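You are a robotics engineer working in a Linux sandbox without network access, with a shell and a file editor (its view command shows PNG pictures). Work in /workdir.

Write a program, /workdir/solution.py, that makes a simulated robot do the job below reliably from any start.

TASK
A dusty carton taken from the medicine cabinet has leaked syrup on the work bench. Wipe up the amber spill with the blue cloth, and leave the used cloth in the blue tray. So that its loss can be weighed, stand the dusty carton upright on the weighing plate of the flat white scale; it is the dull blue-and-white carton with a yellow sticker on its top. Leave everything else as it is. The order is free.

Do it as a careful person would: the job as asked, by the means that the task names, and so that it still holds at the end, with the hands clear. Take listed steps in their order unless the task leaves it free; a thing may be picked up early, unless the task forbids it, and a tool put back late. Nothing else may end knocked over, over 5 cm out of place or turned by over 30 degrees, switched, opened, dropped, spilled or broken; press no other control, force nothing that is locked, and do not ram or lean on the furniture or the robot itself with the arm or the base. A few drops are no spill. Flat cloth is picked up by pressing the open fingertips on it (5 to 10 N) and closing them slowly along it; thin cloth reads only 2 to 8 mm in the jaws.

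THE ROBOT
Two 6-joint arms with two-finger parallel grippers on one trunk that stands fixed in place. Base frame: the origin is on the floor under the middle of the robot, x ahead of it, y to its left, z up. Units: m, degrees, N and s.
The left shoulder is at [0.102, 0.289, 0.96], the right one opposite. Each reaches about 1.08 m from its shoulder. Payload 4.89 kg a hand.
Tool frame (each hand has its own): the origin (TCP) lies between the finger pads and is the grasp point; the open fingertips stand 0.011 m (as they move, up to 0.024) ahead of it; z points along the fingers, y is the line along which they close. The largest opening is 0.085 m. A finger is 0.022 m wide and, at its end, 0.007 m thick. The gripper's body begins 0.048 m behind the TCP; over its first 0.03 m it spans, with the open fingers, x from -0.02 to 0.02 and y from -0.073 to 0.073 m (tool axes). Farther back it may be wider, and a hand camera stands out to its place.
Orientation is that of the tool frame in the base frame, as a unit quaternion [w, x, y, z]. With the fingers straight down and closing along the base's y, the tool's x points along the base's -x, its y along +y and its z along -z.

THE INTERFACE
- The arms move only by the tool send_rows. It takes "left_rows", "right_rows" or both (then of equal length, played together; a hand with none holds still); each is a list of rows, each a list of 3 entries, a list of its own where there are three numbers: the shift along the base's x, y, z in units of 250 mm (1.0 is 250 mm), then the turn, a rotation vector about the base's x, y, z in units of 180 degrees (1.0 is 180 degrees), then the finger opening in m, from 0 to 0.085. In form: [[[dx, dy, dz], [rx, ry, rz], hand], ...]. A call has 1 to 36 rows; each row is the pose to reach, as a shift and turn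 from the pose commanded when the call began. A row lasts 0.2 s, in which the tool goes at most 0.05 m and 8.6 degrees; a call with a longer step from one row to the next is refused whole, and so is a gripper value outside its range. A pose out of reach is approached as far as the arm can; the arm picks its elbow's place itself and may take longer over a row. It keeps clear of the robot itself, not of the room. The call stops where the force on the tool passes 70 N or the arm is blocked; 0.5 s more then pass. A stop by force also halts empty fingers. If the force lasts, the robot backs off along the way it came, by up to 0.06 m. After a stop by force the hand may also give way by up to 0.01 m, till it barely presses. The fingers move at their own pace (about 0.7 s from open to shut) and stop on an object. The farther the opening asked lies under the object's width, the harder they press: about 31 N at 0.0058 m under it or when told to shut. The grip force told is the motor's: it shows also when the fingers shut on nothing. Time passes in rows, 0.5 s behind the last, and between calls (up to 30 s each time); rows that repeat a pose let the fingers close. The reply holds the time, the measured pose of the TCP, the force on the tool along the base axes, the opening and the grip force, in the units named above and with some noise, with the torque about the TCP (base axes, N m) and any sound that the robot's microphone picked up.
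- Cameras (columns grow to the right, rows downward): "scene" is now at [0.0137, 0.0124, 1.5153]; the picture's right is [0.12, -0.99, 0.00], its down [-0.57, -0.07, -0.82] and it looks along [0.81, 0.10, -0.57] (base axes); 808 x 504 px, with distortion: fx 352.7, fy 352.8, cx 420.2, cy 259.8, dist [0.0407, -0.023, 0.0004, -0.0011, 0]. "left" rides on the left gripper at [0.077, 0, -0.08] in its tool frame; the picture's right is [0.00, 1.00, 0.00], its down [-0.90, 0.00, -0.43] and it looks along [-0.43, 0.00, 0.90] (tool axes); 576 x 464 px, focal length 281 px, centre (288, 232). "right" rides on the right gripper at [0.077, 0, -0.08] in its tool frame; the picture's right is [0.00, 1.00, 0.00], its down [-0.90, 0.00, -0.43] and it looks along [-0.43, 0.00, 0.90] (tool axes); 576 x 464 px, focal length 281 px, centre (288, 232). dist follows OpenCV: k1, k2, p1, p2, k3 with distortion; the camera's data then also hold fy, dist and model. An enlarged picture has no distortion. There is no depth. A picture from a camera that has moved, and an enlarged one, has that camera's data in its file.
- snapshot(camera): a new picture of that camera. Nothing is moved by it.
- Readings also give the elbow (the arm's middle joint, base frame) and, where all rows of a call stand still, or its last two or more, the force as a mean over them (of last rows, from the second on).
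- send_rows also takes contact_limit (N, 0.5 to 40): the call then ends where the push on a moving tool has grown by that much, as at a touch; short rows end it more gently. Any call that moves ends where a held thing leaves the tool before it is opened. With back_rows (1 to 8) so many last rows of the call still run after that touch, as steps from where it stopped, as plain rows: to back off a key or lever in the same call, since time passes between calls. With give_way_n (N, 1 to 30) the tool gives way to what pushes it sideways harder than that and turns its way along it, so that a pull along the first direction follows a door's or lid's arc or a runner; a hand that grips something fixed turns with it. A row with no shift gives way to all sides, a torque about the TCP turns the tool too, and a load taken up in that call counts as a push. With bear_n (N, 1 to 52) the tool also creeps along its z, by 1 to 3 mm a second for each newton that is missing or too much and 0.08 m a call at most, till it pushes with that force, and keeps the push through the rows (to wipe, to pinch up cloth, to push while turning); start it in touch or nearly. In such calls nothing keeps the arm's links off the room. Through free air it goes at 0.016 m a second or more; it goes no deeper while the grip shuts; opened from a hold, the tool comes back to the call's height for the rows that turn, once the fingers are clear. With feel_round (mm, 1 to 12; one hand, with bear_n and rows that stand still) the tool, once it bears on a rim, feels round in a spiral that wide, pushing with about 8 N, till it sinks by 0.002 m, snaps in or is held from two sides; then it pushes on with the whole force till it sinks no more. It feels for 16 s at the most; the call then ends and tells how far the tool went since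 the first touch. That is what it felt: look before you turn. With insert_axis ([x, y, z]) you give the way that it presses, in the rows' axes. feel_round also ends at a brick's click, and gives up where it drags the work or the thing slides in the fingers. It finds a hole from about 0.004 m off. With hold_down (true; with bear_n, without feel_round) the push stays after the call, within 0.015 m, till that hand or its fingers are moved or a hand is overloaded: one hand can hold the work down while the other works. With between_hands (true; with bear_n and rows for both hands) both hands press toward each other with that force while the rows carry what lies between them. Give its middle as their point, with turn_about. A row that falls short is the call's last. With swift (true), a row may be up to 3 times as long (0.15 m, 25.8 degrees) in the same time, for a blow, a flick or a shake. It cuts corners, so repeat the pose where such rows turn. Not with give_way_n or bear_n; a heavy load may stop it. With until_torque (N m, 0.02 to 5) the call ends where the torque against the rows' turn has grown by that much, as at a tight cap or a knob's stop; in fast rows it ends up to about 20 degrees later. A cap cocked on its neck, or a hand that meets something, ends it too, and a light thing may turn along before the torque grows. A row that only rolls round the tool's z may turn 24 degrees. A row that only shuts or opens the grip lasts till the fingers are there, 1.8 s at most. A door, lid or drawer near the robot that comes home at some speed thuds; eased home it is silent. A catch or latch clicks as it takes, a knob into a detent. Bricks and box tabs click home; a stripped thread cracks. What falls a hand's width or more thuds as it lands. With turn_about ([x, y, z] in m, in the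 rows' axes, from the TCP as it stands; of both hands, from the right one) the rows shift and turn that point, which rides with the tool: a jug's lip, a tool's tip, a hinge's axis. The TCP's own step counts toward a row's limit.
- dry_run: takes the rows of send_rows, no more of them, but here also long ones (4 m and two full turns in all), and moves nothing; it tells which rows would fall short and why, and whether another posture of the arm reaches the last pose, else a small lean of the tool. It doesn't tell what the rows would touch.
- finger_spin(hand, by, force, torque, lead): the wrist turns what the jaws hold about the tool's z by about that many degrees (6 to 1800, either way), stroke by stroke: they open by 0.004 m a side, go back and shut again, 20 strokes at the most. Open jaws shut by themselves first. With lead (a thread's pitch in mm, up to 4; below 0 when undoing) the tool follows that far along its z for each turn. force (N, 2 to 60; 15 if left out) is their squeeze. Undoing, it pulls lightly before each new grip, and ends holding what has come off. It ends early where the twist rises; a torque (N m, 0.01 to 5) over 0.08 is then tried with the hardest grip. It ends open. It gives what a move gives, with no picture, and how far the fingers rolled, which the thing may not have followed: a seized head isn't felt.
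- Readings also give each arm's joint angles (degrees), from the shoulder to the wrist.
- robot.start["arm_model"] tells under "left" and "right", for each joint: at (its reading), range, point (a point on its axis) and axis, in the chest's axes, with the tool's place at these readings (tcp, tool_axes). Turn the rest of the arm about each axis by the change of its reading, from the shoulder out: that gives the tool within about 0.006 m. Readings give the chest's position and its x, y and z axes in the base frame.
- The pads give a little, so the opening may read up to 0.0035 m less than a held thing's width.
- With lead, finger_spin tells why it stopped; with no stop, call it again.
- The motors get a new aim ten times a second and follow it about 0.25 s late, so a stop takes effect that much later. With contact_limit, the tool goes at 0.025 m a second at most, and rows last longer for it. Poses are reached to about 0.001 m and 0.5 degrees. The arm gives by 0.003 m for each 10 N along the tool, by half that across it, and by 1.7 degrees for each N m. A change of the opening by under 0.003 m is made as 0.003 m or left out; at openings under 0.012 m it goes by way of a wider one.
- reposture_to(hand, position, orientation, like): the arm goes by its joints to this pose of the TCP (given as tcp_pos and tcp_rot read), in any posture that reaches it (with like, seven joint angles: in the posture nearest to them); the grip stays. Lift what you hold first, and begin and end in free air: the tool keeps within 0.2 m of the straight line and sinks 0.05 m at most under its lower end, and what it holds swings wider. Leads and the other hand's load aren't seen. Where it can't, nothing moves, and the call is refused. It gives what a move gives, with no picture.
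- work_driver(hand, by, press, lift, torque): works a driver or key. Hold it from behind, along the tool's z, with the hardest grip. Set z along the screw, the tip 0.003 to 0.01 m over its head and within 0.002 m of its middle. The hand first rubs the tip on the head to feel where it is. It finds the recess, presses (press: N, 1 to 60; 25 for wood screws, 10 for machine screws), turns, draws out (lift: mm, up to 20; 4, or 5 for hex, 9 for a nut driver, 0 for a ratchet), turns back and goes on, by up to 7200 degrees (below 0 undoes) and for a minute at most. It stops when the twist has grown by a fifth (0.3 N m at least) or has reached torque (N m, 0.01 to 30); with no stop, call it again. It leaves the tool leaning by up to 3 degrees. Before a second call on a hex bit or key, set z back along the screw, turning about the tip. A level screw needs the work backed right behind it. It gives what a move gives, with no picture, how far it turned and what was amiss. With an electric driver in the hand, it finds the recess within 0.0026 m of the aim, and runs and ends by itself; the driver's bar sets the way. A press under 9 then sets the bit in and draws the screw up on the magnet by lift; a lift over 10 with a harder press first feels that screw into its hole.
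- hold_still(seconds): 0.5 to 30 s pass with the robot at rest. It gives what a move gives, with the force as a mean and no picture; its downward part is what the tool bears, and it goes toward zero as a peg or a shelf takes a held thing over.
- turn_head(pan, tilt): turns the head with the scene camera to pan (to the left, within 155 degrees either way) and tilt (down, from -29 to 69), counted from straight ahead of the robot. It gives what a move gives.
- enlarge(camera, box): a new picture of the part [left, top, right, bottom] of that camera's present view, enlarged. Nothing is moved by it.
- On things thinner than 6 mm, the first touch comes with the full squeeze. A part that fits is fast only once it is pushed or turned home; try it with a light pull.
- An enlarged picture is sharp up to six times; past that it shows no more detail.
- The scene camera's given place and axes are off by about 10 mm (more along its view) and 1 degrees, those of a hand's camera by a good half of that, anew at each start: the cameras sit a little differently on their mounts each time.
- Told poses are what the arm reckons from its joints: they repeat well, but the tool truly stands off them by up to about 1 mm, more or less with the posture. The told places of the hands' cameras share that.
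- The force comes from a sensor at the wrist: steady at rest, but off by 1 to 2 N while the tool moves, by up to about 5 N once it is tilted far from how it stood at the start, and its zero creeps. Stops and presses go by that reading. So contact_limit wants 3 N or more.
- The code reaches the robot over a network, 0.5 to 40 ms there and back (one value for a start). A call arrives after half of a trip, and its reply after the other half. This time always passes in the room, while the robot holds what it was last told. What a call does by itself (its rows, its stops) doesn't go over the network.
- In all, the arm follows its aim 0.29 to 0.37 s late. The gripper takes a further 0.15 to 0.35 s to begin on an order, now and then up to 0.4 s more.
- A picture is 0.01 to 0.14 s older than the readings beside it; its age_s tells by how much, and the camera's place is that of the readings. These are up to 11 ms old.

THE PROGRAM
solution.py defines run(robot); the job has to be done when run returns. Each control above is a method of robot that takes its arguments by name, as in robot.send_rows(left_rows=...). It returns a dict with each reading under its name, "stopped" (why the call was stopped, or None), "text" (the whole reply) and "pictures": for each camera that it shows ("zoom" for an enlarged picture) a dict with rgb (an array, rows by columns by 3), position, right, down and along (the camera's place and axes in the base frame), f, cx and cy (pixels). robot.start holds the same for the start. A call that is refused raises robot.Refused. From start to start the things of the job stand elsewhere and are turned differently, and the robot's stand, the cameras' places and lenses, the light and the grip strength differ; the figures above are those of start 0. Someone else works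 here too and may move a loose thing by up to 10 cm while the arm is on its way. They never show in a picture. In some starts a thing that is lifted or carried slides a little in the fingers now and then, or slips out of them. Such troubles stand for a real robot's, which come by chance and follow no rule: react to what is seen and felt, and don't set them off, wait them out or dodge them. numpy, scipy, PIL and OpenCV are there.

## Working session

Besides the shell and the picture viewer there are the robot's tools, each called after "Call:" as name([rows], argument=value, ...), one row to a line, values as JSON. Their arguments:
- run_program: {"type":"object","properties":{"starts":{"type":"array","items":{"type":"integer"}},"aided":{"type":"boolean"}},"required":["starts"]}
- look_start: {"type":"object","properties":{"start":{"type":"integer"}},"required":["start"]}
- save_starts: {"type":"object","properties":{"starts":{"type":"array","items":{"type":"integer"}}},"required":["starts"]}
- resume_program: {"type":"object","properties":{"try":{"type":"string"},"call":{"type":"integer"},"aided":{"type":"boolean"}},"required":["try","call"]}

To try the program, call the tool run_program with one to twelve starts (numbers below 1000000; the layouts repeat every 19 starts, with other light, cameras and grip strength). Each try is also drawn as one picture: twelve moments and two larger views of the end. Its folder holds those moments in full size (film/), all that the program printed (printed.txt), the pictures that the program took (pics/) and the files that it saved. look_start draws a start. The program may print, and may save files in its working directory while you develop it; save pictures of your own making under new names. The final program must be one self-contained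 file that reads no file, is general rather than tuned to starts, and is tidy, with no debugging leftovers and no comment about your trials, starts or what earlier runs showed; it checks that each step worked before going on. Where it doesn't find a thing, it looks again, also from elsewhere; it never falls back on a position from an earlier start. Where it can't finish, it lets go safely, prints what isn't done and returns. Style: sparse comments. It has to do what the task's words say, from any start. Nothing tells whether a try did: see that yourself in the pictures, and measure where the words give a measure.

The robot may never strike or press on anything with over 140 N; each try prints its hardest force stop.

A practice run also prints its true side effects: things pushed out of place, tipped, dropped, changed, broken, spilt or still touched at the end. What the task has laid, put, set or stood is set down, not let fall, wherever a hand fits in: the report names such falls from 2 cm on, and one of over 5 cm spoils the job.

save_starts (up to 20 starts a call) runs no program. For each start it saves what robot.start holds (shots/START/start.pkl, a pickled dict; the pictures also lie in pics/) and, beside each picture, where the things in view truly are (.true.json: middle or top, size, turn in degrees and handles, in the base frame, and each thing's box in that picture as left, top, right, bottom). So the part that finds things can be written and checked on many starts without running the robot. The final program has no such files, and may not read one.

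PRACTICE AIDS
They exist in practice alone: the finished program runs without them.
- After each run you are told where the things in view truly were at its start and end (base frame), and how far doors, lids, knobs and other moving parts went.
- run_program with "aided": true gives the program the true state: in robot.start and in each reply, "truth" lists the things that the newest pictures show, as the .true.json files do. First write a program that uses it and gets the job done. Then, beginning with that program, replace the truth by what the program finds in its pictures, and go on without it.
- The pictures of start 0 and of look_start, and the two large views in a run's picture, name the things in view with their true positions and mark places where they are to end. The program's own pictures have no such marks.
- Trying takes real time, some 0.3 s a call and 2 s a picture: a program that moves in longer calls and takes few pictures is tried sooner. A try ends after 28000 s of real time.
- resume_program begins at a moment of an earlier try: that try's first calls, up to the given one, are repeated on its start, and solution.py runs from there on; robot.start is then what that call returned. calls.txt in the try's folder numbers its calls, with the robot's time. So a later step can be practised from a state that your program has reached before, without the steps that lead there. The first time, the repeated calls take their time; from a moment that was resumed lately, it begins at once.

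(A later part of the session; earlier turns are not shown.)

View /workdir/dev/ends.png

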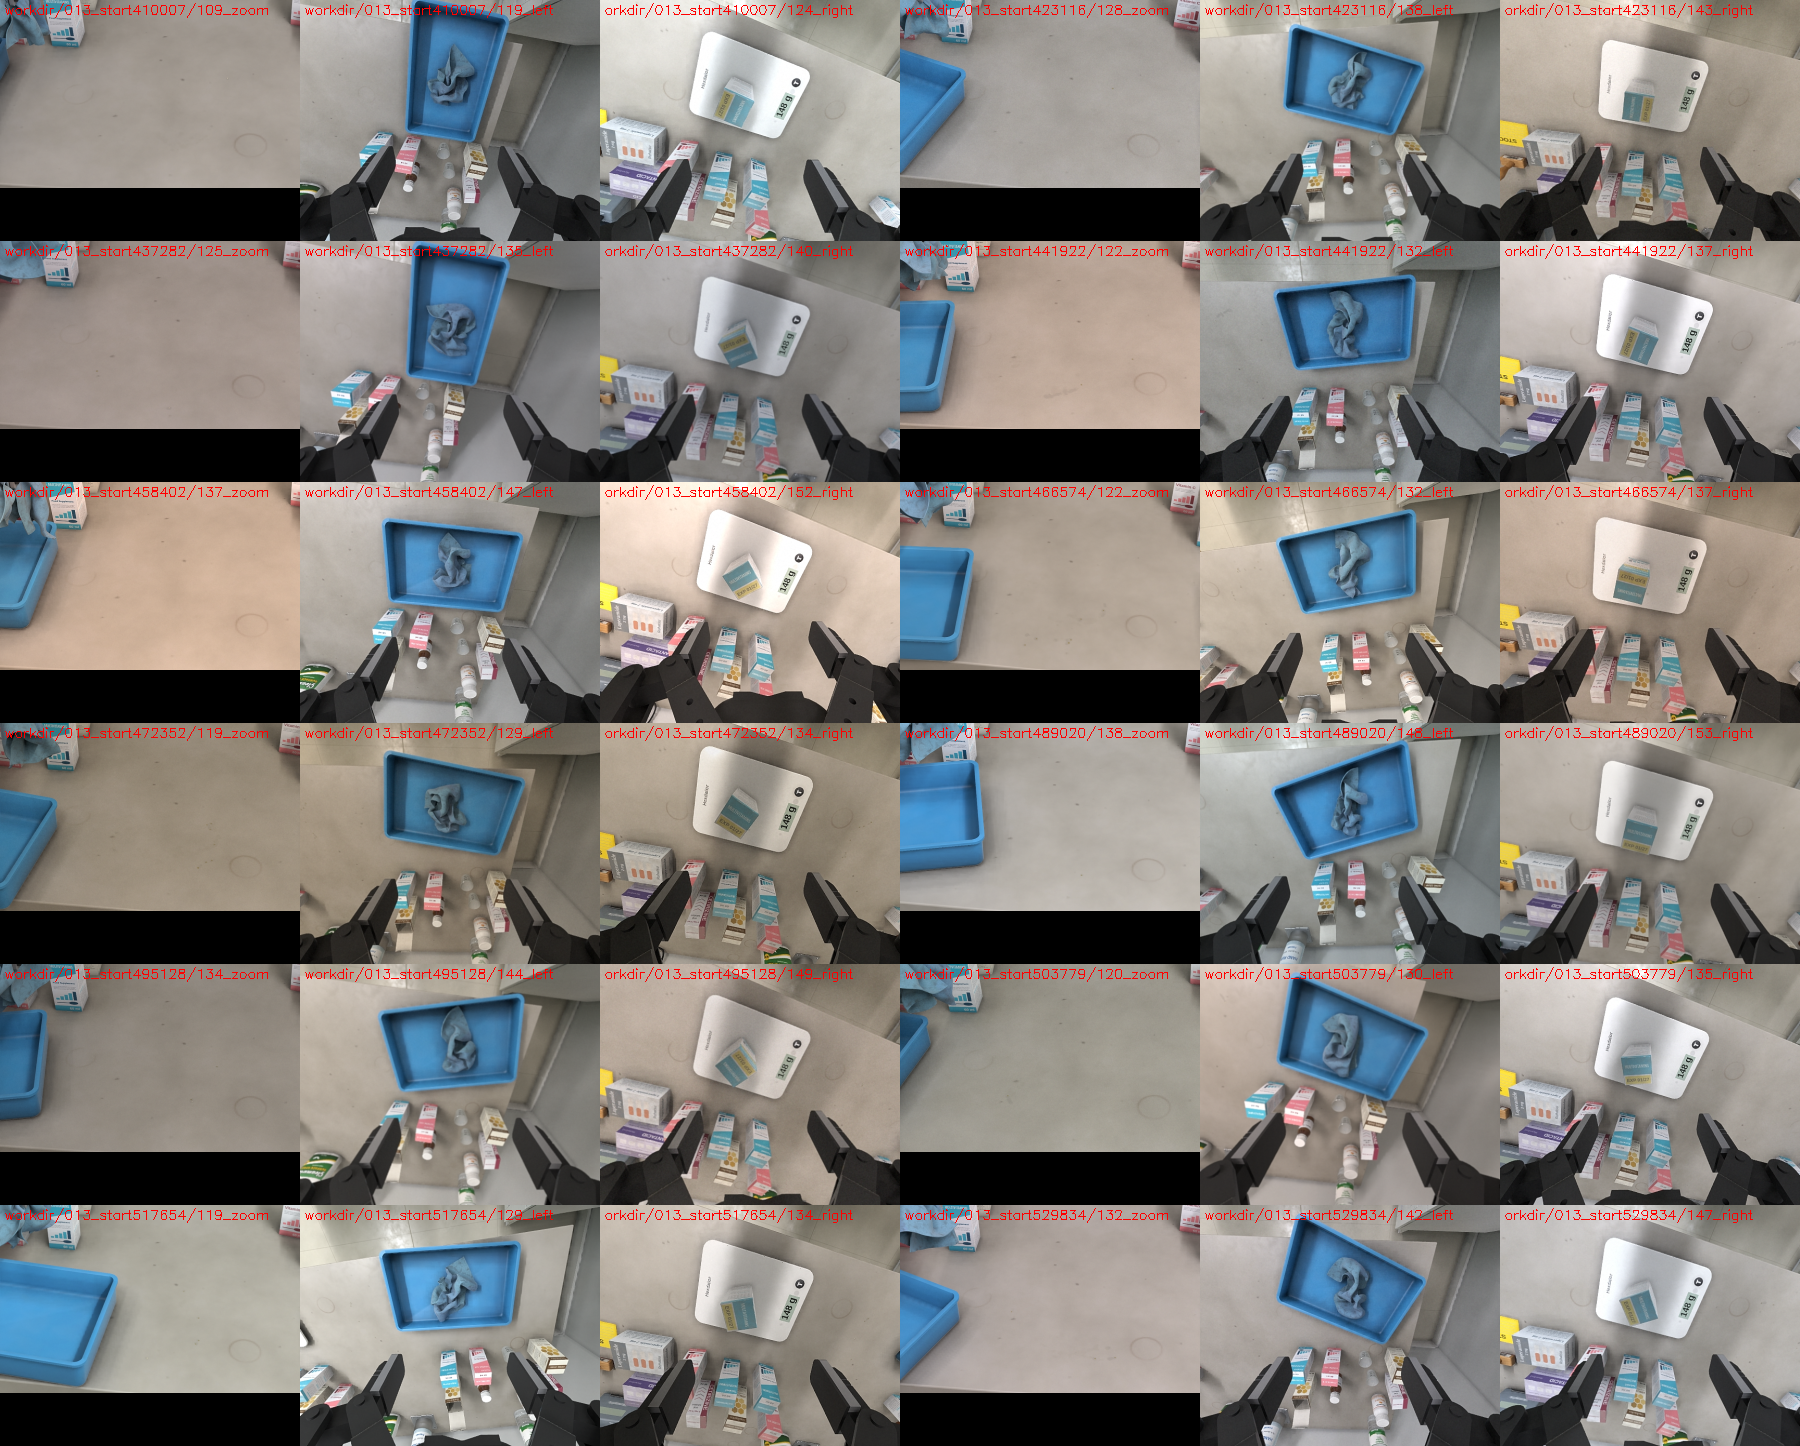

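```bash
cd /workdir; ls runs/013_start410007 runs/013_start410007/pics runs/013_start410007/film; cat runs/013_start410007/calls.txt | cut -c1-200; cat dev/load.py; cat solution.py
```

```text
runs/013_start410007:
calls.txt
film
film.png
pics
printed.txt
solution.py

runs/013_start410007/film:
00_0s.png
01_7s.png
02_28s.png
03_40s.png
04_51s.png
05_79s.png
06_91s.png
07_113s.png
08_128s.png
09_146s.png
10_179s.png
11_195s.png

runs/013_start410007/pics:
000_left.json
000_left.png
000_right.json
000_right.png
000_scene.json
000_scene.png
002_scene.json
002_scene.png
006_zoom.json
006_zoom.png
008_right.json
008_right.png
011_right.json
011_right.png
014_right.json
014_right.png
017_right.json
017_right.png
018_right.json
018_right.png
020_right.json
020_right.png
022_right.json
022_right.png
025_right.json
025_right.png
027_right.json
027_right.png
030_right.json
030_right.png
032_right.json
032_right.png
037_right.json
037_right.png
040_zoom.json
040_zoom.png
042_left.json
042_left.png
045_zoom.json
045_zoom.png
047_left.json
047_left.png
050_zoom.json
050_zoom.png
052_left.json
052_left.png
055_left.json
055_left.png
064_zoom.json
064_zoom.png
074_zoom.json
074_zoom.png
097_zoom.json
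097_zoom.png
109_zoom.json
109_zoom.png
112_left.json
112_left.png
119_left.json
119_left.png
121_zoom.json
121_zoom.png
124_right.json
124_right.png
1 1.2 s turn_head
2 1.2 s snapshot
3 3.8 s send_rows
4 6.7 s send_rows
5 6.7 s enlarge
6 11.0 s send_rows
7 11.0 s snapshot
8 14.2 s send_rows
9 14.2 s snapshot
10 15.8 s send_rows
11 18.9 s send_rows
12 18.9 s snapshot
13 20.5 s send_rows
14 20.5 s snapshot
15 21.2 s snapshot
16 23.0 s send_rows
17 23.1 s snapshot
18 24.7 s send_rows
19 24.8 s snapshot
20 28.0 s send_rows
21 28.0 s snapshot
22 30.5 s send_rows
23 30.5 s snapshot
24 33.8 s send_rows
25 33.8 s snapshot
26 36.2 s send_rows
27 36.2 s snapshot
28 37.9 s send_rows
29 39.6 s send_rows
30 41.3 s send_rows
31 41.3 s snapshot
32 45.0 s send_rows
33 45.0 s enlarge
34 47.6 s send_rows
35 47.7 s snapshot
36 50.8 s send_rows
37 50.8 s enlarge
38 54.6 s send_rows
39 54.6 s snapshot
40 58.3 s send_rows
41 58.4 s enlarge
42 62.6 s send_rows
43 62.6 s snapshot
44 64.2 s send_rows
45 64.2 s snapshot
46 65.8 s send_rows
47 68.8 s send_rows
48 78.5 s send_rows
49 80.8 s send_rows
50 81.9 s send_rows
51 84.2 s send_rows
52 84.2 s enlarge
53 86.4 s send_rows
54 88.1 s send_rows
55 91.5 s send_rows
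56 96.1 s send_rows
57 97.4 s send_rows
58 99.1 s send_rows
59 101.2 s send_rows
60 101.2 s enlarge
61 103.6 s send_rows
62 105.3 s send_rows
63 108.7 s send_rows
64 113.4 s send_rows
65 114.7 s send_rows
66 116.4 s send_rows
67 117.5 s send_rows
68 120.9 s send_rows
69 125.6 s send_rows
70 126.9 s send_rows
71 128.4 s send_rows
72 129.4 s send_rows
73 132.8 s send_rows
74 137.5 s send_rows
75 138.8 s send_rows
76 140.2 s send_rows
77 142.1 s send_rows
78 142.2 s enlarge
79 144.6 s send_rows
80 146.2 s send_rows
81 149.7 s send_rows
82 157.5 s send_rows
83 165.4 s send_rows
84 166.7 s send_rows
85 168.4 s send_rows
86 170.5 s send_rows
87 170.5 s enlarge
88 171.7 s send_rows
89 173.6 s send_rows
90 173.6 s snapshot
91 175.3 s send_rows
92 179.0 s send_rows
93 180.7 s send_rows
94 183.0 s send_rows
95 184.7 s send_rows
96 184.7 s snapshot
97 187.3 s send_rows
98 187.3 s enlarge
99 191.6 s send_rows
100 191.6 s snapshot
101 195.4 s send_rows
import pickle,types,sys,os,glob,time
exec(open('/workdir/dev/core.py').read()); exec(open('/workdir/dev/vis.py').read()); exec(open('/workdir/dev/arm.py').read()); exec(open('/workdir/dev/job.py').read())
CN='multivitamin carton dated'
def get(run,t): return pickle.load(open(f'/workdir/runs/{run}/{t}.pkl','rb'))
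def startof(s): return pickle.load(open(f'/workdir/shots/{s}/start.pkl','rb'))
def armof(s,n,st):
    a=Arm(types.SimpleNamespace(start=startof(s)),n); a.state=st; return a
S12=[0,1,2,3,4,5,6,7,8,10,12,14]
import json
def pic(f):
    p=json.load(open(f[:-4]+'.json')); p={k:(np.array(v) if isinstance(v,list) else v) for k,v in p.items()}; p['rgb']=np.ascontiguousarray(cv2.imread(f)[...,::-1]); return p
def montage(ims,cols,out='dev/m0.png'):
    ims=list(ims)
    while len(ims)%cols: ims.append(ims[0]*0)
    cv2.imwrite(out,np.vstack([np.hstack(ims[i:i+cols]) for i in range(0,len(ims),cols)]))
"""Stand the dusty carton on the scale, wipe up the spill and leave the cloth in the tray."""
import itertools
import math
from collections import namedtuple

import cv2
import numpy as np
from scipy import ndimage, optimize
from scipy.spatial.transform import Rotation

BENCH_Z = 0.80
BENCH_MIDDLE = np.array([0.85, 0.1, BENCH_Z])
FREE_Z = BENCH_Z + 0.19
CARTON_SIDE, CARTON_HEIGHT = 0.045, 0.11
SCALE_SIZE, PLATE_Z, PLATE_SIDE, PLATE_SHIFT = (0.22, 0.17), BENCH_Z + 0.018, 0.14, 0.018
TARE_BUTTON = np.array([0.086, 0.055, 0.0])
TRAY_SIZE, RIM_Z = (0.30, 0.19), BENCH_Z + 0.05
OPEN, ROUND_CARTON, ON_CARTON = 0.085, 0.072, 0.036
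UP = np.array([0.0, 0.0, 1.0])
FINGERS_DOWN = Rotation.from_quat([0, 1, 0, 0])

Place = namedtuple("Place", "pos yaw score")
Area = namedtuple("Area", "pos points")


class Unfinished(Exception):
    """A step cannot be done."""


class Retry(Exception):
    """Things are not as they were last seen: the step has to look again."""


def heading(angle):
    return np.array([math.cos(math.radians(angle)), math.sin(math.radians(angle)), 0.0])


def bearing(vector):
    return math.degrees(math.atan2(vector[1], vector[0]))


def at_height(point, z):
    return np.array([point[0], point[1], z])


def apart(a, b):
    return np.linalg.norm((a - b)[..., :2], axis=-1)


def turned(points, yaw):
    return points @ np.array([heading(yaw), heading(yaw + 90), UP])


def nearest_turn(yaw, wanted, period):
    return wanted + (yaw - wanted + period / 2) % period - period / 2


def outside(points, place, size):
    """How far the points lie outside a level rectangle; below zero within it."""
    return np.max(np.abs(turned(points - place.pos, -place.yaw)[..., :2]) - np.array(size) / 2, axis=-1)


def grid(*axes):
    return np.stack(np.meshgrid(*axes, indexing="ij"), -1)


def span(half, step):
    count = round(half / step)
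    return np.arange(-count, count + 1) * step


def patch(centre, reach, step):
    """A level square of points round `centre`."""
    return centre + grid(span(reach, step), span(reach, step), [0.0])[:, :, 0]


def ramp(value, low, high):
    return np.clip((value - low) / (high - low), 0, 1)


def tool(yaw=0.0, lean=0.0):
    """Fingers down, camera looking toward `yaw`, then fingertips swung that way by `lean`."""
    return Rotation.from_euler("ZY", [yaw, -lean], degrees=True) * FINGERS_DOWN


class View:
    """A picture with its camera. Colours are log ratios against the picture's own grey:
    warm (red over blue), green (over the other two) and light."""

    def __init__(self, picture, shift=np.zeros(3)):
        self.picture = picture
        self.axes = np.array([picture["right"], picture["down"], picture["along"]])
        self.origin = picture["position"] + shift
        self.size = np.array(picture["rgb"].shape[1::-1])
        red, green, blue = cv2.split(np.log(cv2.GaussianBlur(picture["rgb"].astype(np.float32), (0, 0), 0.8) + 4))
        colours = np.dstack([red - blue, green - (red + blue) / 2, (red + green + blue) / 3])
        grey = np.all(np.abs(colours - [0.05, 0.0, 4.8]) < [0.3, 0.08, 0.65], axis=-1)
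        colours -= np.median(colours[grey] if grey.any() else colours.reshape(-1, 3), axis=0)
        self.warm, self.green, self.light = cv2.split(colours)

    def project(self, points):
        x, y, z = np.moveaxis((points - self.origin) @ self.axes.T, -1, 0)
        x, y = x / np.maximum(z, 1e-3), y / np.maximum(z, 1e-3)
        if "dist" in self.picture:
            k1, k2, p1, p2, k3 = self.picture["dist"]
            r2 = np.minimum(x * x + y * y, 3.0)
            k = 1 + r2 * (k1 + r2 * (k2 + r2 * k3))
            x, y = x * k + 2 * p1 * x * y + p2 * (r2 + 2 * x * x), y * k + p1 * (r2 + 2 * y * y) + 2 * p2 * x * y
        f = self.picture["f"]
        return np.stack([self.picture["cx"] + f * x, self.picture["cy"] + self.picture.get("fy", f) * y], -1)

    def sample(self, points, image, unseen=0.0):
        """The image's values at a two-dimensional array of points in the room."""
        pixels = (self.project(points) - 0.5).astype(np.float32)
        return cv2.remap(np.asarray(image, np.float32), pixels, None, cv2.INTER_LINEAR, borderValue=unseen)

    def areas(self, image, centre, reach, least, thickness=0.0, step=0.002):
        """Marked areas of at least `least` square metres on the level of `centre`, largest first."""
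        points = patch(centre, reach, step)
        mask = (self.sample(points, image) > 0.5).astype(np.uint8)
        if thickness:
            disc = cv2.getStructuringElement(cv2.MORPH_ELLIPSE, (round(thickness / step) | 1,) * 2)
            mask = cv2.morphologyEx(cv2.morphologyEx(mask, cv2.MORPH_CLOSE, np.ones((3, 3))), cv2.MORPH_OPEN, disc)
        labels, _ = ndimage.label(mask)
        sizes = np.bincount(labels.ravel())[1:] * step ** 2
        parts = [points[labels == index + 1] for index in np.argsort(-sizes) if sizes[index] >= least]
        return [Area(part.mean(axis=0), part) for part in parts]

    def amber(self, depth=0.6):
        red = self.light + self.warm / 2 - self.green / 3
        return (self.warm > depth) & (self.green > 0.2 * self.warm) & (red < 0.22)

    def cloth_blue(self):
        hue = (self.green > -0.03) & (self.green < np.minimum(0.11, -0.19 * self.warm))
        return (self.warm < -0.3) & (self.warm > -0.72) & hue & (self.light > -1.5)

    def tray_blue(self):
        return (self.warm < -0.78) & (self.green > 0.06) & (self.green < -0.24 * self.warm)

    def bench_grey(self):
        return (abs(self.warm - 0.02) < 0.1) & (abs(self.green) < 0.035) & (self.light > -0.9) & (self.light < 0.35)

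    def white(self):
        return ramp(self.light, -0.3, 0.6) * ramp(abs(self.green), 0.07, 0.04) * ramp(abs(self.warm + 0.1), 0.3, 0.2)

    def carton_print(self):
        """1 where the picture is yellow like the sticker, -1 where it is blue like the carton."""
        yellow = ramp(self.warm, 0.0, 0.2) * ramp(self.green, 0.02, 0.07) * ramp(self.warm, 1.15, 0.9)
        hue = self.green / np.maximum(-self.warm, 0.1)
        blue = ramp(-self.warm, 0.12, 0.38) * ramp(hue, 0.08, 0.15) * ramp(hue, 0.7, 0.5)
        return yellow - blue

    def behind_carton(self, carton):
        half = CARTON_SIDE / 2 + 0.005
        corners = grid([-half, half], [-half, half], [-CARTON_HEIGHT - 0.005, 0.0]).reshape(-1, 3)
        hull = cv2.convexHull(self.project(carton.pos + turned(corners, carton.yaw)).astype(np.int32))
        return cv2.fillConvexPoly(np.zeros(self.light.shape, np.uint8), hull, 1) > 0


def carton_model():
    """Points on and just round the faces of the carton (origin at the top's middle, x toward the sticker),
    with their face's normal, the normal of a face that would hide them, and their print."""
    half, parts = CARTON_SIDE / 2, []
    across = np.arange(-half - 0.00225, half + 0.003, 0.0015)
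    a, b = grid(across, across).reshape(-1, 2).T
    beyond = np.column_stack([np.sign(a) * (abs(a) > half), np.sign(b) * (abs(b) > half), 0 * a])
    ink = 1.0 * ((a > 0.007) & (a < 0.021) & (abs(b) < 0.021)) - (a < 0.006)
    parts.append((np.column_stack([a, b, 0 * a]), UP + 0 * beyond, beyond, ink))
    depths = np.r_[np.arange(0.0007, 0.045, 0.0014), np.arange(0.047, CARTON_HEIGHT, 0.005)]
    b, down = grid(across, depths).reshape(-1, 2).T
    for side in range(4):
        ink = -1.0 * (down < 0.0056)
        if side == 0:
            ink = -1.0 * ((down < 0.038 - b / 4) | (down > 0.098) | ((down < 0.082) & (down > 0.073 - b / 3)))
            ink[(abs(down - 0.032) < 0.006) & (abs(b) < 0.0185)] = 1
        normal, right = heading(90 * side), heading(90 * side + 90)
        beyond = np.outer(np.sign(b) * (abs(b) > half), right)
        parts.append((half * normal + np.outer(b, right) - np.outer(down, UP), normal + 0 * beyond, beyond, ink))
    points, normals, beyond, ink = (np.concatenate(column) for column in zip(*parts))
    edges = np.abs(beyond).sum(axis=1)
    return [column[edges < 1.2] for column in (points, normals, beyond, ink * (edges == 0))]


CARTON_MODEL = carton_model()


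def carton_matcher(view, image, pos, yaw):
    """A function that scores places near this one by how well the picture shows the carton there."""
    points, normals, beyond, ink = CARTON_MODEL
    sight = turned(view.origin - pos, -yaw) - points
    weight = np.sum(sight * normals, axis=1) / np.linalg.norm(sight, axis=1)
    pixels = view.project(pos + turned(points, yaw))
    framed = np.all((pixels > 4) & (pixels < view.size - 4), axis=1)
    shown = framed & (weight > 0.1) & (np.sum(sight * beyond, axis=1) <= 0)
    points, weight, ink = points[shown], weight[shown], ink[shown]
    total = weight @ ink ** 2

    def score(pos, yaw):
        if total < 60:
            return 0.0
        return 1 - weight @ (view.sample((pos + turned(points, yaw))[None], image)[0] - ink) ** 2 / total

    return score


def best_guess(view, image, poses):
    places = [Place(pos, yaw, carton_matcher(view, image, pos, yaw)(pos, yaw)) for pos, yaw in poses]
    return max(places, key=lambda place: place.score)


def fit_carton(view, image, place, with_height):
    steps = np.array([[0.003, 0, 0, 0], [0, 0.003, 0, 0], [0, 0, 0, 5.0]])
    if with_height:
        steps = np.vstack([steps, np.r_[0.04 * (place.pos - view.origin), 0]])
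    pose = np.r_[place.pos, place.yaw]
    options = dict(initial_simplex=np.eye(len(steps) + 1, len(steps), -1), xatol=0.03, fatol=1e-3)
    for _ in range(2):
        score = carton_matcher(view, image, pose[:3], pose[3])
        result = optimize.minimize(lambda v: -score(pose[:3] + v @ steps[:, :3], pose[3] + v @ steps[:, 3]),
                                   np.zeros(len(steps)), method="Nelder-Mead", options=options)
        pose = pose + result.x @ steps
    return Place(pose[:3], pose[3], -result.fun)


def find_carton(view, centre, reach):
    """The middle of the top of the standing carton with the yellow sticker, or None."""
    image = view.carton_print()
    points = patch(at_height(centre, BENCH_Z + CARTON_HEIGHT), reach, 0.002)
    plan = view.sample(points, image)
    yellow = ndimage.gaussian_filter(np.maximum(plan, 0), 2.5)
    blue = ndimage.maximum_filter(ndimage.gaussian_filter(np.maximum(-plan, 0), 3), 21)
    promise = yellow * blue
    peaks = (promise == ndimage.maximum_filter(promise, 7)) & (promise > 0.12)
    guesses = []
    for sticker in points[peaks][np.argsort(-promise[peaks])[:24]]:
        poses = [(sticker + turned(np.array([-0.014, aside, 0]), yaw), yaw)
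                 for yaw in range(0, 360, 20) for aside in (-0.011, 0, 0.011)]
        guesses.append(best_guess(view, image, poses))
    close = np.linalg.norm(view.origin - centre) < 0.5
    fits = [fit_carton(view, image, guess, close) for guess in sorted(guesses, key=lambda place: -place.score)[:4]]
    best = max(fits, key=lambda place: place.score, default=None)
    return best if best and best.score > 0.6 and abs(best.pos[2] - points[0, 0, 2]) < 0.035 else None
< truncated lines 446-729 >
...x=box)["pictures"]["zoom"], self.head_shift)

    def nearest_arm(self, point):
        return min(self.arms, key=lambda arm: apart(arm.base, point))

    def clear_hands(self, but=None):
        for arm in self.arms:
            if arm is not but:
                arm.let_go()
                arm.park()

    def close_look(self, target, distance, arm=None):
        arm = arm or self.nearest_arm(target)
        self.clear_hands(but=arm)
        return arm.look_at(target, distance)

    def search(self, find):
        """Yields what is found on the whole bench, then part by part with the head and with the hands."""
        parts = [BENCH_MIDDLE + [0, y, 0] for y in (0, -0.3, 0.3)]
        self.clear_hands()
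        self.overview = self.zoom(BENCH_MIDDLE, 0.25, 0.55)
        yield find(self.overview, BENCH_MIDDLE, 0.55)
        for part in parts:
            self.clear_hands()
            yield find(self.zoom(part, 0.25, 0.25), part, 0.3)
        for part in parts:
            yield find(self.close_look(part, 0.3), part, 0.35)

    def locate(self, find, name, distance, choose_arm):
        """Searches a thing and confirms it from close by: returns it, that view and the error of the first sight."""
        for rough in filter(None, self.search(find)):
            view = self.close_look(rough.pos, distance, choose_arm(rough))
            found = find(view, rough.pos, 0.22)
            if found:
                return found, view, at_height(found.pos - rough.pos, 0)
        raise Unfinished(f"{name} is nowhere to be seen")

    # The carton

    def weigh_carton(self):
        scale, view, shift = self.locate(find_scale, "the scale", 0.23, lambda seen: self.nearest_arm(seen.pos))
        carton = find_carton(view, scale.pos, 0.12)
        if carton and on_plate(carton, scale):
            return
        marked = self.overview.amber() | self.overview.cloth_blue() | self.overview.tray_blue()
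        areas = self.overview.areas(marked, BENCH_MIDDLE, 0.5, 0.0005, thickness=0.024, step=0.008)
        obstacles = np.vstack([scale.pos + turned(TARE_BUTTON, scale.yaw)] + [area.points + shift for area in areas])
        if carton is None:
            carton, _, _ = self.locate(find_carton, "the carton", 0.14, lambda seen: self.plan_grasp(seen, scale)[0])

        arm, carton, end_rot = self.take_carton(carton, scale)
        scale = self.carry_carton(arm, carton, scale, end_rot, obstacles)
        arm.let_go()
        view = arm.look()
        carton = need(find_carton(view, scale.pos, 0.12), "the carton does not stand")
        if not on_plate(carton, follow_scale(view, scale, carton)):
            raise Retry("the carton stands off the plate")

    def plan_grasp(self, carton, scale):
        """The arm, the grasp and the orientations at both ends, with the least lean that reaches."""
        top = at_height(carton.pos, top_height(carton, scale))
        goal = at_height(plate_of(scale).pos, PLATE_Z + CARTON_HEIGHT)
        ahead = nearest_turn(carton.yaw, 0, 90)
        yaws = [ahead, ahead - math.copysign(90, ahead)]
        for yaw, lean in itertools.product(yaws[::-1] if self.crosswise else yaws, range(0, 41, 5)):
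            # The carton's near edge has to stay clear of the knuckles.
            depth = (0.026 - CARTON_SIDE / 2 * math.sin(math.radians(lean))) / math.cos(math.radians(lean))
            grasp, rot = top - depth * UP, tool(yaw, lean)
            for arm in sorted(self.arms, key=lambda arm: apart(arm.base, goal)):
                if arm.reaches(grasp + 0.07 * UP, rot) and arm.reaches(grasp, rot):
                    for end_rot in (rot, tool(bearing(goal - arm.base), lean)):
                        if arm.reaches(goal + 0.05 * UP, end_rot) and arm.reaches(goal - depth * UP, end_rot):
                            return arm, grasp, rot, end_rot
        raise Retry("the carton stands out of reach")

    def take_carton(self, carton, scale):
        arm, grasp, rot, end_rot = self.plan_grasp(carton, scale)
        for _ in range(5):
            if apart(arm.pos, grasp) > 0.25:
                self.close_look(carton.pos, 0.14, arm)
            arm.travel(grasp + 0.07 * UP, rot, ROUND_CARTON)
            view = arm.look()
            carton = need(find_carton(view, carton.pos, 0.17), "the carton is not where it was seen")
            sight = carton.pos - view.origin
            top = carton.pos + sight * (top_height(carton, scale) - carton.pos[2]) / sight[2]
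            carton = fit_carton(view, view.carton_print(), carton._replace(pos=top), with_height=False)
            arm, grasp, rot, end_rot = self.plan_grasp(carton, scale)
            if apart(arm.pos, grasp) < 0.012 and (rot * arm.rot.inv()).magnitude() < 0.15:
                break
        else:
            raise Retry("the carton does not stay in one place")

        arm.travel(grasp + 0.05 * UP, rot)
        if arm.move(grasp, step=0.005, contact_limit=5):
            self.crosswise = not self.crosswise
            raise Retry("something is in the fingers' way")
        seen = carton_in_hand(arm.look(), arm.pos, carton.yaw)
        if seen.score < 0.25 or abs(seen.pos[2] - carton.pos[2]) > 0.012:
            raise Retry("the carton is not between the fingers")
        arm.grip(ON_CARTON)
        if abs(arm.width - CARTON_SIDE) > 0.005:
            raise Retry("the fingers did not close on the carton's sides")
        return arm, carton, end_rot

    def carry_carton(self, arm, carton, scale, end_rot, obstacles):
        """Carries the carton to the plate just above the surface, watching in short legs how it sits in the fingers."""
        twist = carton.yaw - arm.yaw
        gripped = carton_in_hand(arm.look(), arm.pos, carton.yaw)
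        misreading = gripped.pos[2] - carton.pos[2]
        route = [way_round(arm.pos, at_height(plate_of(scale).pos, arm.pos[2]), obstacles)]
        clearance = 0.01
        for _ in range(40):
            if not arm.holds:
                raise Retry("the carton slipped out of the fingers")
            view = arm.look()
            carton = carton_in_hand(view, arm.pos, arm.yaw + twist)
            if apart(arm.pos, scale.pos) < 0.2:
                scale = follow_scale(view, scale, carton)
            goal = plate_of(scale).pos
            if apart(arm.pos, goal) < 0.008:
                return scale
            depth = max(carton.pos[2] - misreading, BENCH_Z + CARTON_HEIGHT) - arm.pos[2]
            on_edge = abs(outside(arm.pos, scale, SCALE_SIZE)) < 0.75 * CARTON_SIDE
            if (depth < 0.008 or carton.score < 0.6 * gripped.score) and not on_edge:
                raise Retry("the carton slid in the fingers")

            route = [via for via in route if apart(arm.pos, via) > 0.02]
            aim = (route + [goal])[0]
            pos = arm.pos + (aim - arm.pos) * min(1.0, 0.05 / apart(arm.pos, aim))
            near_scale = min(outside(point, scale, SCALE_SIZE) for point in (arm.pos, pos)) < 0.06
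            pos[2] = (PLATE_Z if near_scale else BENCH_Z) + clearance + CARTON_HEIGHT - depth
            share = min(1.0, 0.06 / apart(arm.pos, goal))
            rot = Rotation.from_rotvec(share * (end_rot * arm.rot.inv()).as_rotvec()) * arm.rot
            if pos[2] > arm.pos[2] + 0.005:
                arm.move(at_height(arm.pos, min(pos[2], arm.pos[2] + 0.015)), step=0.005)
            elif arm.move(pos, rot, step=0.005, contact_limit=3):
                clearance = min(clearance + 0.004, 0.03)
        raise Retry("the carton's way is blocked")

    # The cloth

    def check_cloth(self):
        if not self.wiper.holds:
            raise Retry("the cloth slipped")

    def carry_cloth(self, pos, rot=None):
        self.wiper.move(pos, rot, step=0.035)
        self.check_cloth()

    def take_cloth(self):
        arm = self.wiper
        cloth, view, _ = self.locate(find_cloth, "the cloth", 0.2, lambda _: arm)
        for _ in range(3):
            pinch, rot = self.plan_pinch(view, cloth.pos)
            arm.travel(pinch - 0.1 * rot.apply(UP), rot)
            view = arm.look()
            before, cloth = cloth, need(find_cloth(view, cloth.pos, 0.25), "the cloth is not where it was seen")
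            if apart(cloth.pos, before.pos) < 0.025:
                break
        arm.travel(pinch + 0.045 * UP, step=0.02)
        if not arm.touch_down(BENCH_Z, 5) or arm.pos[2] > BENCH_Z + 0.045:
            raise Retry("the fingers did not come down on the cloth")
        arm.send([(np.zeros(3), np.zeros(3), opening) for opening in np.r_[np.linspace(OPEN, 0, 13), 0]], bear_n=6)
        arm.withdraw()
        self.check_cloth()

    def plan_pinch(self, view, middle):
        """A pinch near the cloth's middle with both fingertips on it and nothing else under the hand."""
        blue = view.cloth_blue()
        clutter = ~(blue | view.bench_grey() | view.tray_blue() | view.amber(0.1) | (view.light < -0.9))
        tips = grid(span(0.02, 0.01), span(0.05, 0.01), [0.0]).reshape(-1, 3)
        hand = grid(span(0.07, 0.01) - 0.04, span(0.085, 0.01), [0.03]).reshape(-1, 3)
        spots, options = patch(middle, 0.08, 0.01).reshape(-1, 1, 3), []
        for swing in (0, -15, 15):
            yaw = bearing(middle - self.wiper.base) + swing
            touched = spots + turned(tips, yaw)
            costs = (apart(spots[:, 0], middle) + abs(swing) / 3000
                     + 0.1 * view.sample(touched, ~blue).mean(axis=1)
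                     + 0.5 * (abs(outside(touched, self.tray, TRAY_SIZE)) < 0.015).mean(axis=1)
                     + 0.5 * view.sample(spots + turned(hand, yaw), clutter).mean(axis=1))
            options += [(cost, spot, yaw) for cost, spot in zip(costs, spots[:, 0])]
        limits = {}
        for _, spot, yaw in sorted(options, key=lambda option: option[0]):
            stretch = apart(spot, self.wiper.base)
            if stretch < limits.get(yaw, math.inf):
                rot = self.wiper.most_upright([spot + 0.05 * UP, spot], yaw)
                if rot is not None:
                    return spot, rot
                limits[yaw] = stretch - 0.003
        raise Retry("the cloth lies out of reach")

    def locate_tray(self):
        self.tray, _, _ = self.locate(find_tray, "the tray", 0.27, lambda seen: self.nearest_arm(seen.pos))
        self.wiper = self.nearest_arm(self.tray.pos)

    def locate_spill(self):
        """Finds the spill with the hand and lines the head's pictures up with that."""
        self.spill, _, shift = self.locate(find_spill, "the spill", 0.22, lambda _: self.wiper)
        self.head_shift = self.head_shift + shift

    def puddles(self):
        """What is left of the spill, largest first, seen with the cloth held aside."""
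        self.carry_cloth(at_height(self.wiper.pos, FREE_Z))
        for aside in (0.2, 0.3):
            self.carry_cloth(self.spill.pos + [0.0, math.copysign(aside, self.wiper.base[1]), 0.21])
            view = self.zoom(self.spill.pos, 0.14, 0.14)
            if view.sample(self.spill.points[None], view.bench_grey() | view.amber(0.1)).mean() > 0.85:
                found = view.areas(view.amber(), self.spill.pos, 0.14, 6e-6, step=0.001)
                # A mere drop is not worth shoving the tray for.
                return [area for area in found
                        if len(area.points) > 30 or outside(area.pos, self.tray, TRAY_SIZE) > 0.06]
        raise Retry("the place of the spill is hidden")

    def rub(self, path):
        """Lowers the cloth at the path's start and draws it along, pressing it to the bench."""
        arm = self.wiper
        farthest = max(path, key=lambda point: apart(point, arm.base))
        rot = need(arm.most_upright([farthest + 0.09 * UP], 0), "the spill lies out of reach")
        self.carry_cloth(at_height(path[0], arm.pos[2]), rot)
        self.carry_cloth(path[0] + 0.075 * UP)
        arm.touch_down(BENCH_Z + 0.01, 5)
        for first in range(0, len(path), 36):
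            self.check_cloth()
            arm.send([(at_height(point - arm.pos, 0), np.zeros(3), 0) for point in path[first:first + 36]], bear_n=8)
        self.carry_cloth(arm.pos + 0.06 * UP)

    def wipe_spill(self):
        """Dabs up each puddle, since a stroke would push it ahead, then wipes the damp place from the outside in."""
        if self.spill is None:
            self.locate_tray()
            self.locate_spill()
        if not self.wiper.holds:
            self.take_cloth()
        middle = self.spill.pos
        room = outside(middle, self.tray, TRAY_SIZE) - 0.06
        radius = min(apart(self.spill.points, middle).max() + 0.015, max(room, 0.02))
        for _ in range(15):
            puddles = self.puddles()
            for puddle in puddles[:4]:
                self.rub([puddle.pos + 0.012 * min(1, row / 8) * heading(30 * row) for row in range(20)])
            if not puddles:
                if self.wiped_over:
                    return
                self.rub([middle + radius * min(1, (72 - row) / 45) * heading(13 * row) for row in range(72)])
                self.wiped_over = True
        raise Unfinished("syrup is left on the bench")

    def stow_cloth(self):
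        if self.tray is None:
            self.locate_tray()
        if not self.wiper.holds:
            self.take_cloth()
        arm = self.wiper
        above = self.tray.pos + 0.17 * UP
        rot = arm.most_upright([above, at_height(above, BENCH_Z)], bearing(above - arm.base))
        self.carry_cloth(at_height(arm.pos, above[2]))
        self.carry_cloth(above, need(rot, "the tray stands out of reach"))
        if tray_has_moved(arm.look(), self.tray):
            # The cloth hides too much to find the tray anew, so it is laid aside first.
            self.carry_cloth(at_height((self.spill or self.tray).pos, above[2]))
            self.tray = None
            raise Retry("the tray is not where it was seen")
        self.carry_cloth(at_height(arm.pos, RIM_Z + 0.035))
        arm.let_go()
        view = arm.look_at(self.tray.pos, 0.27)
        self.tray = need(find_tray(view, self.tray.pos, 0.15), "the tray is not where it was seen")
        cloth = need(find_cloth(view, self.tray.pos, 0.3), "the cloth is not in the tray")
        if np.mean(outside(cloth.points, self.tray, TRAY_SIZE) > 0.01) > 0.05:
            raise Retry("the cloth hangs out of the tray")


def run(robot):
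    job = Job(robot)
    weigh = (job.weigh_carton, "standing the carton on the scale")
    wipe = (job.wipe_spill, "wiping up the spill")
    stow = (job.stow_cloth, "leaving the cloth in the tray")
    not_done = {}
    # The carton goes first to clear the place of the spill, and is checked again at the end.
    for step, name in (weigh, wipe, stow, weigh):
        try:
            attempts(step)
            not_done.pop(name, None)
        except (Unfinished, robot.Refused) as reason:
            not_done[name] = reason
    job.clear_hands()
    for name, reason in not_done.items():
        print(f"Not done: {name} ({reason}).")
```

```bash
cd /workdir; sed -n 218,505p solution.py; cat runs/013_start410007/pics/018_right.json; for d in runs/013_start*; do md5sum $d/solution.py | cut -c1-8; wc -c < $d/printed.txt; done | paste - -
```

```text
        score = carton_matcher(view, image, pose[:3], pose[3])
        result = optimize.minimize(lambda v: -score(pose[:3] + v @ steps[:, :3], pose[3] + v @ steps[:, 3]),
                                   np.zeros(len(steps)), method="Nelder-Mead", options=options)
        pose = pose + result.x @ steps
    return Place(pose[:3], pose[3], -result.fun)


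def find_carton(view, centre, reach):
    """The middle of the top of the standing carton with the yellow sticker, or None."""
    image = view.carton_print()
    points = patch(at_height(centre, BENCH_Z + CARTON_HEIGHT), reach, 0.002)
    plan = view.sample(points, image)
    yellow = ndimage.gaussian_filter(np.maximum(plan, 0), 2.5)
    blue = ndimage.maximum_filter(ndimage.gaussian_filter(np.maximum(-plan, 0), 3), 21)
    promise = yellow * blue
    peaks = (promise == ndimage.maximum_filter(promise, 7)) & (promise > 0.12)
    guesses = []
    for sticker in points[peaks][np.argsort(-promise[peaks])[:24]]:
        poses = [(sticker + turned(np.array([-0.014, aside, 0]), yaw), yaw)
                 for yaw in range(0, 360, 20) for aside in (-0.011, 0, 0.011)]
        guesses.append(best_guess(view, image, poses))
    close = np.linalg.norm(view.origin - centre) < 0.5
    fits = [fit_carton(view, image, guess, close) for guess in sorted(guesses, key=lambda place: -place.score)[:4]]
    best = max(fits, key=lambda place: place.score, default=None)
    return best if best and best.score > 0.6 and abs(best.pos[2] - points[0, 0, 2]) < 0.035 else None


def find_rectangle(view, image, size, centre, reach, hidden=False):
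    """The place of a level rectangle inside whose outline `image` is higher than outside. Yaw is its long way."""
    image = np.where(hidden, np.nan, image).astype(np.float32)
    sides = [(sign * np.eye(3)[axis], np.eye(3)[1 - axis]) for axis in (0, 1) for sign in (-1, 1)]
    best = Place(centre, 0.0, 0.0)
    for reach, step, swing, turn, gap, count in ((reach, 0.012, 90, 9, 0.012, 6), (0.016, 0.002, 7.5, 1.5, 0.004, 14)):
        along = np.linspace(-0.85, 0.85, count)
        outward = np.repeat([normal for normal, _ in sides], count, axis=0)
        rim = np.concatenate([(normal + np.outer(along, way)) * [*size, 0] / 2 for normal, way in sides])
        places, tries = patch(best.pos, reach, step).reshape(-1, 1, 3), []
        for yaw in best.yaw + span(swing, turn):
            inner, outer = (view.sample(places + turned(rim + sign * gap * outward, yaw), image, np.nan)
                            for sign in (-1, 1))
            score = np.nan_to_num(inner - outer).mean(axis=1)
            tries.append(Place(places[np.argmax(score), 0], yaw, score.max()))
        best = max(tries, key=lambda place: place.score)
    return best


def find_scale(view, centre, reach, carton=None):
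    """The scale with its yaw toward the greenish display, or None. A carton over it hides a part."""
    hidden = (view.light < -1.1) | (view.behind_carton(carton) if carton else False)
    scale = find_rectangle(view, view.white(), SCALE_SIZE, at_height(centre, PLATE_Z), reach, hidden)
    strip = grid(0.08 + span(0.01, 0.002), span(0.04, 0.002), [0.0])[:, :, 0]
    display = (view.green > 0.04) & ~hidden
    yaw = max((scale.yaw, scale.yaw + 180), key=lambda yaw: view.sample(scale.pos + turned(strip, yaw), display).sum())
    return scale._replace(yaw=yaw) if scale.score > 0.28 else None


def follow_scale(view, scale, carton):
    """The scale's place in a newer view that shows enough of it, else the known one."""
    seen = find_scale(view, scale.pos, 0.11, carton) or scale
    yaw = nearest_turn(seen.yaw, scale.yaw, 180)
    return seen._replace(yaw=yaw) if abs(yaw - scale.yaw) < 40 else scale


def plate_of(scale):
    return scale._replace(pos=scale.pos - PLATE_SHIFT * heading(scale.yaw))


def top_height(carton, scale):
    return CARTON_HEIGHT + (PLATE_Z if outside(carton.pos, scale, SCALE_SIZE) < 0 else BENCH_Z)


def find_tray(view, centre, reach):
    found = view.areas(view.tray_blue(), at_height(centre, RIM_Z), reach + TRAY_SIZE[0] / 2, 0.005, step=0.004)
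    if not found:
        return None
    tray = find_rectangle(view, view.tray_blue(), TRAY_SIZE, found[0].pos, 0.12, view.light < -1.3)
    return tray if tray.score > 0.3 else None


def tray_has_moved(view, tray):
    """Whether its blue shows outside its known outline, or the bench inside."""
    step = 0.005
    points = patch(tray.pos, 0.2, step)
    beyond = outside(points, tray, TRAY_SIZE)
    blue, bench = view.sample(points, view.tray_blue()), view.sample(points, view.bench_grey())
    return (blue[beyond > 0.015].sum() + bench[beyond < -0.015].sum()) * step ** 2 > 0.007


def find_cloth(view, centre, reach):
    found = view.areas(view.cloth_blue(), at_height(centre, BENCH_Z + 0.01), reach, 0.003, thickness=0.036)
    return found[0] if found else None


def find_spill(view, centre, reach):
    found = view.areas(view.amber(), at_height(centre, BENCH_Z), reach, 0.001, thickness=0.024)
    return found[0] if found else None


def carton_in_hand(view, tcp, yaw):
    """The carton's top, which can only have slid up or down between the fingers."""
    return best_guess(view, view.carton_print(), [(tcp + z * UP, yaw) for z in span(0.036, 0.0015)])


class Arm:
    def __init__(self, robot, name):
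        self.robot, self.name, self.state = robot, name, robot.start
        self.opening = OPEN
        self.mount_error = None
        model = robot.start["arm_model"][name]
        chest = np.array(robot.start["chest axes"]).T
        origin = np.array(robot.start["chest position"])
        self.axes = np.array(model["axis"]) @ chest.T
        self.points = np.array(model["point"]) @ chest.T + origin
        self.zero = np.array(model["at"])
        self.limits = np.array(model["range"])
        self.home = (chest @ model["tcp"] + origin, Rotation.from_matrix(chest @ np.array(model["tool_axes"]).T))
        self.base = self.points[0]

    def read(self, key):
        return np.array(self.state[f"{self.name}_{key}"], float)

    @property
    def pos(self):
        return self.read("tcp_pos")

    @property
    def rot(self):
        return Rotation.from_quat(np.roll(self.read("tcp_rot"), -1))

    @property
    def yaw(self):
        return bearing(self.rot.apply([0, 1, 0])) - 90

    @property
    def width(self):
        return float(self.read("width"))

    @property
    def holds(self):
        return self.opening <= ON_CARTON and self.width > self.opening + 0.0015

    def forward(self, joints):
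        turns = Rotation.from_rotvec(self.axes * np.radians(joints - self.zero)[:, None]).as_matrix()
        matrix, shift, axes, points = np.eye(3), np.zeros(3), [], []
        for turn, axis, point in zip(turns, self.axes, self.points):
            axes.append(matrix @ axis)
            points.append(matrix @ point + shift)
            shift = shift + matrix @ (point - turn @ point)
            matrix = matrix @ turn
        pos, rot = self.home
        return matrix @ pos + shift, Rotation.from_matrix(matrix) * rot, np.array(axes), np.array(points)

    def reaches(self, pos, rot):
        """Whether the pose can be taken with a margin to every joint's limit."""
        joints = self.read("joint angles")
        for _ in range(40):
            now, turn, axes, points = self.forward(joints)
            error = np.r_[pos - now, 0.3 * (rot * turn.inv()).as_rotvec()]
            if np.linalg.norm(error) < 5e-4:
                margin = np.minimum(joints - self.limits[:, 0], self.limits[:, 1] - joints)
                return np.delete(margin, 2).min() > 6 and joints[3] > 20 and 25 < joints[5] < 155
            jacobian = np.vstack([np.cross(axes, now - points).T, 0.3 * axes.T])
            step = np.degrees(jacobian.T @ np.linalg.solve(jacobian @ jacobian.T + 1e-5 * np.eye(6), error))
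            joints += step * min(1.0, 20 / np.abs(step).max())
            joints[3] = max(joints[3], 10)
        return False

    def most_upright(self, points, yaw):
        """The least leaning orientation in which all the points are reached, or None."""
        for lean in range(0, 36, 5):
            if all(self.reaches(point, tool(yaw, lean)) for point in points):
                return tool(yaw, lean)
        return None

    def send(self, rows, **options):
        """Plays rows of shift (m), turn (rad) and opening; returns why they were stopped, or None."""
        rows = [[(np.asarray(shift) / 0.25).tolist(), (np.asarray(turn) / math.pi).tolist(), float(opening)]
                for shift, turn, opening in rows]
        self.state = self.robot.send_rows(**{f"{self.name}_rows": rows}, **options)
        self.opening = rows[-1][2]
        return self.state["stopped"]

    def move(self, pos, rot=None, opening=None, step=0.04, **options):
        rot = self.rot if rot is None else rot
        opening = self.opening if opening is None else opening
        for _ in range(4):
            shift, turn = pos - self.pos, (rot * self.rot.inv()).as_rotvec()
            count = max(1, math.ceil(np.linalg.norm(shift) / step), math.ceil(np.linalg.norm(turn) / 0.14))
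            shares = np.minimum(np.arange(1, count + 2) / count, 1)[:36]
            stopped = self.send([(share * shift, share * turn, opening) for share in shares], **options)
            if stopped or count <= 36:
                break
        return stopped

    def travel(self, pos, rot=None, opening=None, step=0.04):
        """A move through free air that has to arrive."""
        if self.move(pos, rot, opening, step) or np.linalg.norm(self.pos - pos) > 0.015:
            raise Retry("the hand did not get where it was sent")

    def grip(self, opening):
        self.send([(np.zeros(3), np.zeros(3), opening)])

    def touch_down(self, lowest, force):
        return self.move(at_height(self.pos, lowest), step=0.004, contact_limit=force)

    def withdraw(self):
        """Backs out along the fingers until they are above everything that stands about."""
        if self.pos[2] < FREE_Z - 0.01:
            along = self.rot.apply(UP)
            self.move(self.pos + along * (FREE_Z - self.pos[2]) / along[2], step=0.025)

    def let_go(self):
        """Sets down whatever the fingers hold and backs out."""
        if self.holds:
            self.touch_down(BENCH_Z + 0.02, 4)
        if self.opening <= ON_CARTON:
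            self.grip(ROUND_CARTON)
        self.withdraw()

    def park(self):
        pos = np.array([0.45, math.copysign(0.57, self.base[1]), 1.15])
        if np.linalg.norm(self.pos - pos) > 0.01:
            self.withdraw()
            self.move(pos, tool(), OPEN)

    def look(self):
        picture = self.robot.snapshot(camera=self.name)["pictures"][self.name]
        if self.mount_error is None:
            self.mount_error = self.measure_mount(View(picture), View(self.robot.start["pictures"][self.name]))
        return View(picture, self.rot.apply(self.mount_error))

    def look_at(self, target, distance):
        """Points the open hand at the target from about that distance and takes a picture."""
        self.withdraw()
        for lean in range(0, 51, 10):
            rot = tool(bearing(target - self.base), lean)
            pos = target - distance * rot.apply(UP)
            pos[2] = max(pos[2], FREE_Z)
            if self.reaches(pos, rot):
                self.travel(pos, rot, OPEN)
                return self.look()
        raise Retry("a thing lies out of reach")

    def measure_mount(self, view, earlier):
        """How far the camera sits off its told place, in tool axes, from where the open fingertips show.
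        Only the fingers are dark in both views."""
        light = np.clip(np.maximum(view.light, earlier.light), -1.1, -0.4)
        edge = [((-0.011, z), (-1, 0)) for z in np.arange(-0.016, 0.0071, 0.0015)]
        edge += [((x, 0.011), (0, 1)) for x in np.arange(-0.007, 0.0071, 0.001)]
        edge += [((0.0098, 0.0098), (0.7, 0.7)), ((-0.0098, 0.0098), (-0.7, 0.7))] * 4
        rim = np.array([(x, side * self.width / 2, z) for (x, z), _ in edge for side in (-1, 1)])
        outward = np.array([(x, 0, z) for _, (x, z) in edge for _ in (-1, 1)])
        best = np.zeros(3)
        for reach, step, gap in ((0.024, 0.0016, 0.003), (0.003, 0.0003, 0.0015)):
            shifts = best + (grid(*[span(reach, step)] * 3).reshape(-1, 3) * [0.8, 0.8, 1.8]) @ view.axes
            inner, outer = (view.sample(self.pos + self.rot.apply(rim + sign * gap * outward) - shifts[:, None], light)
                            for sign in (-1, 1))
            best = shifts[np.argmax((outer - inner).mean(axis=1))]
        return self.rot.inv().apply(best)


def attempts(step, count=8):
    for _ in range(count):
        try:
            return step()
        except Retry as trouble:
            reason = trouble
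    raise Unfinished(reason)


def need(found, reason):
    if found is None:
        raise Retry(reason)
    return found


def way_round(start, goal, obstacles):
    """A waypoint for a short way between two places that keeps off the obstacle points and the bench's front."""
    def cost(via):
        path = np.concatenate([np.linspace(start, via, 15), np.linspace(via, goal, 15)])
        gaps = apart(path[:, None], obstacles).min(axis=1)
        return (apart(start, via) + apart(via, goal)) * (1 + 10 * np.mean(ramp(gaps, 0.06, 0.02)))

    front = min(start[0], goal[0] - 0.06)
    return min((via for via in patch((start + goal) / 2, 0.24, 0.03).reshape(-1, 3) if via[0] >= front), key=cost)


def on_plate(carton, scale):
{"position": [0.788, -0.0818, 0.9622], "right": [0.1018, 0.9948, 0.0066], "down": [0.8963, -0.0945, 0.4332], "along": [0.4317, -0.0382, -0.9013], "f": 280.9, "cx": 288.0, "cy": 232.0, "age_s": 0.025}00fa2232	0
00fa2232	0
00fa2232	0
00fa2232	0
00fa2232	0
00fa2232	0
00fa2232	0
00fa2232	0
00fa2232	0
00fa2232	0
00fa2232	0
00fa2232	0
```

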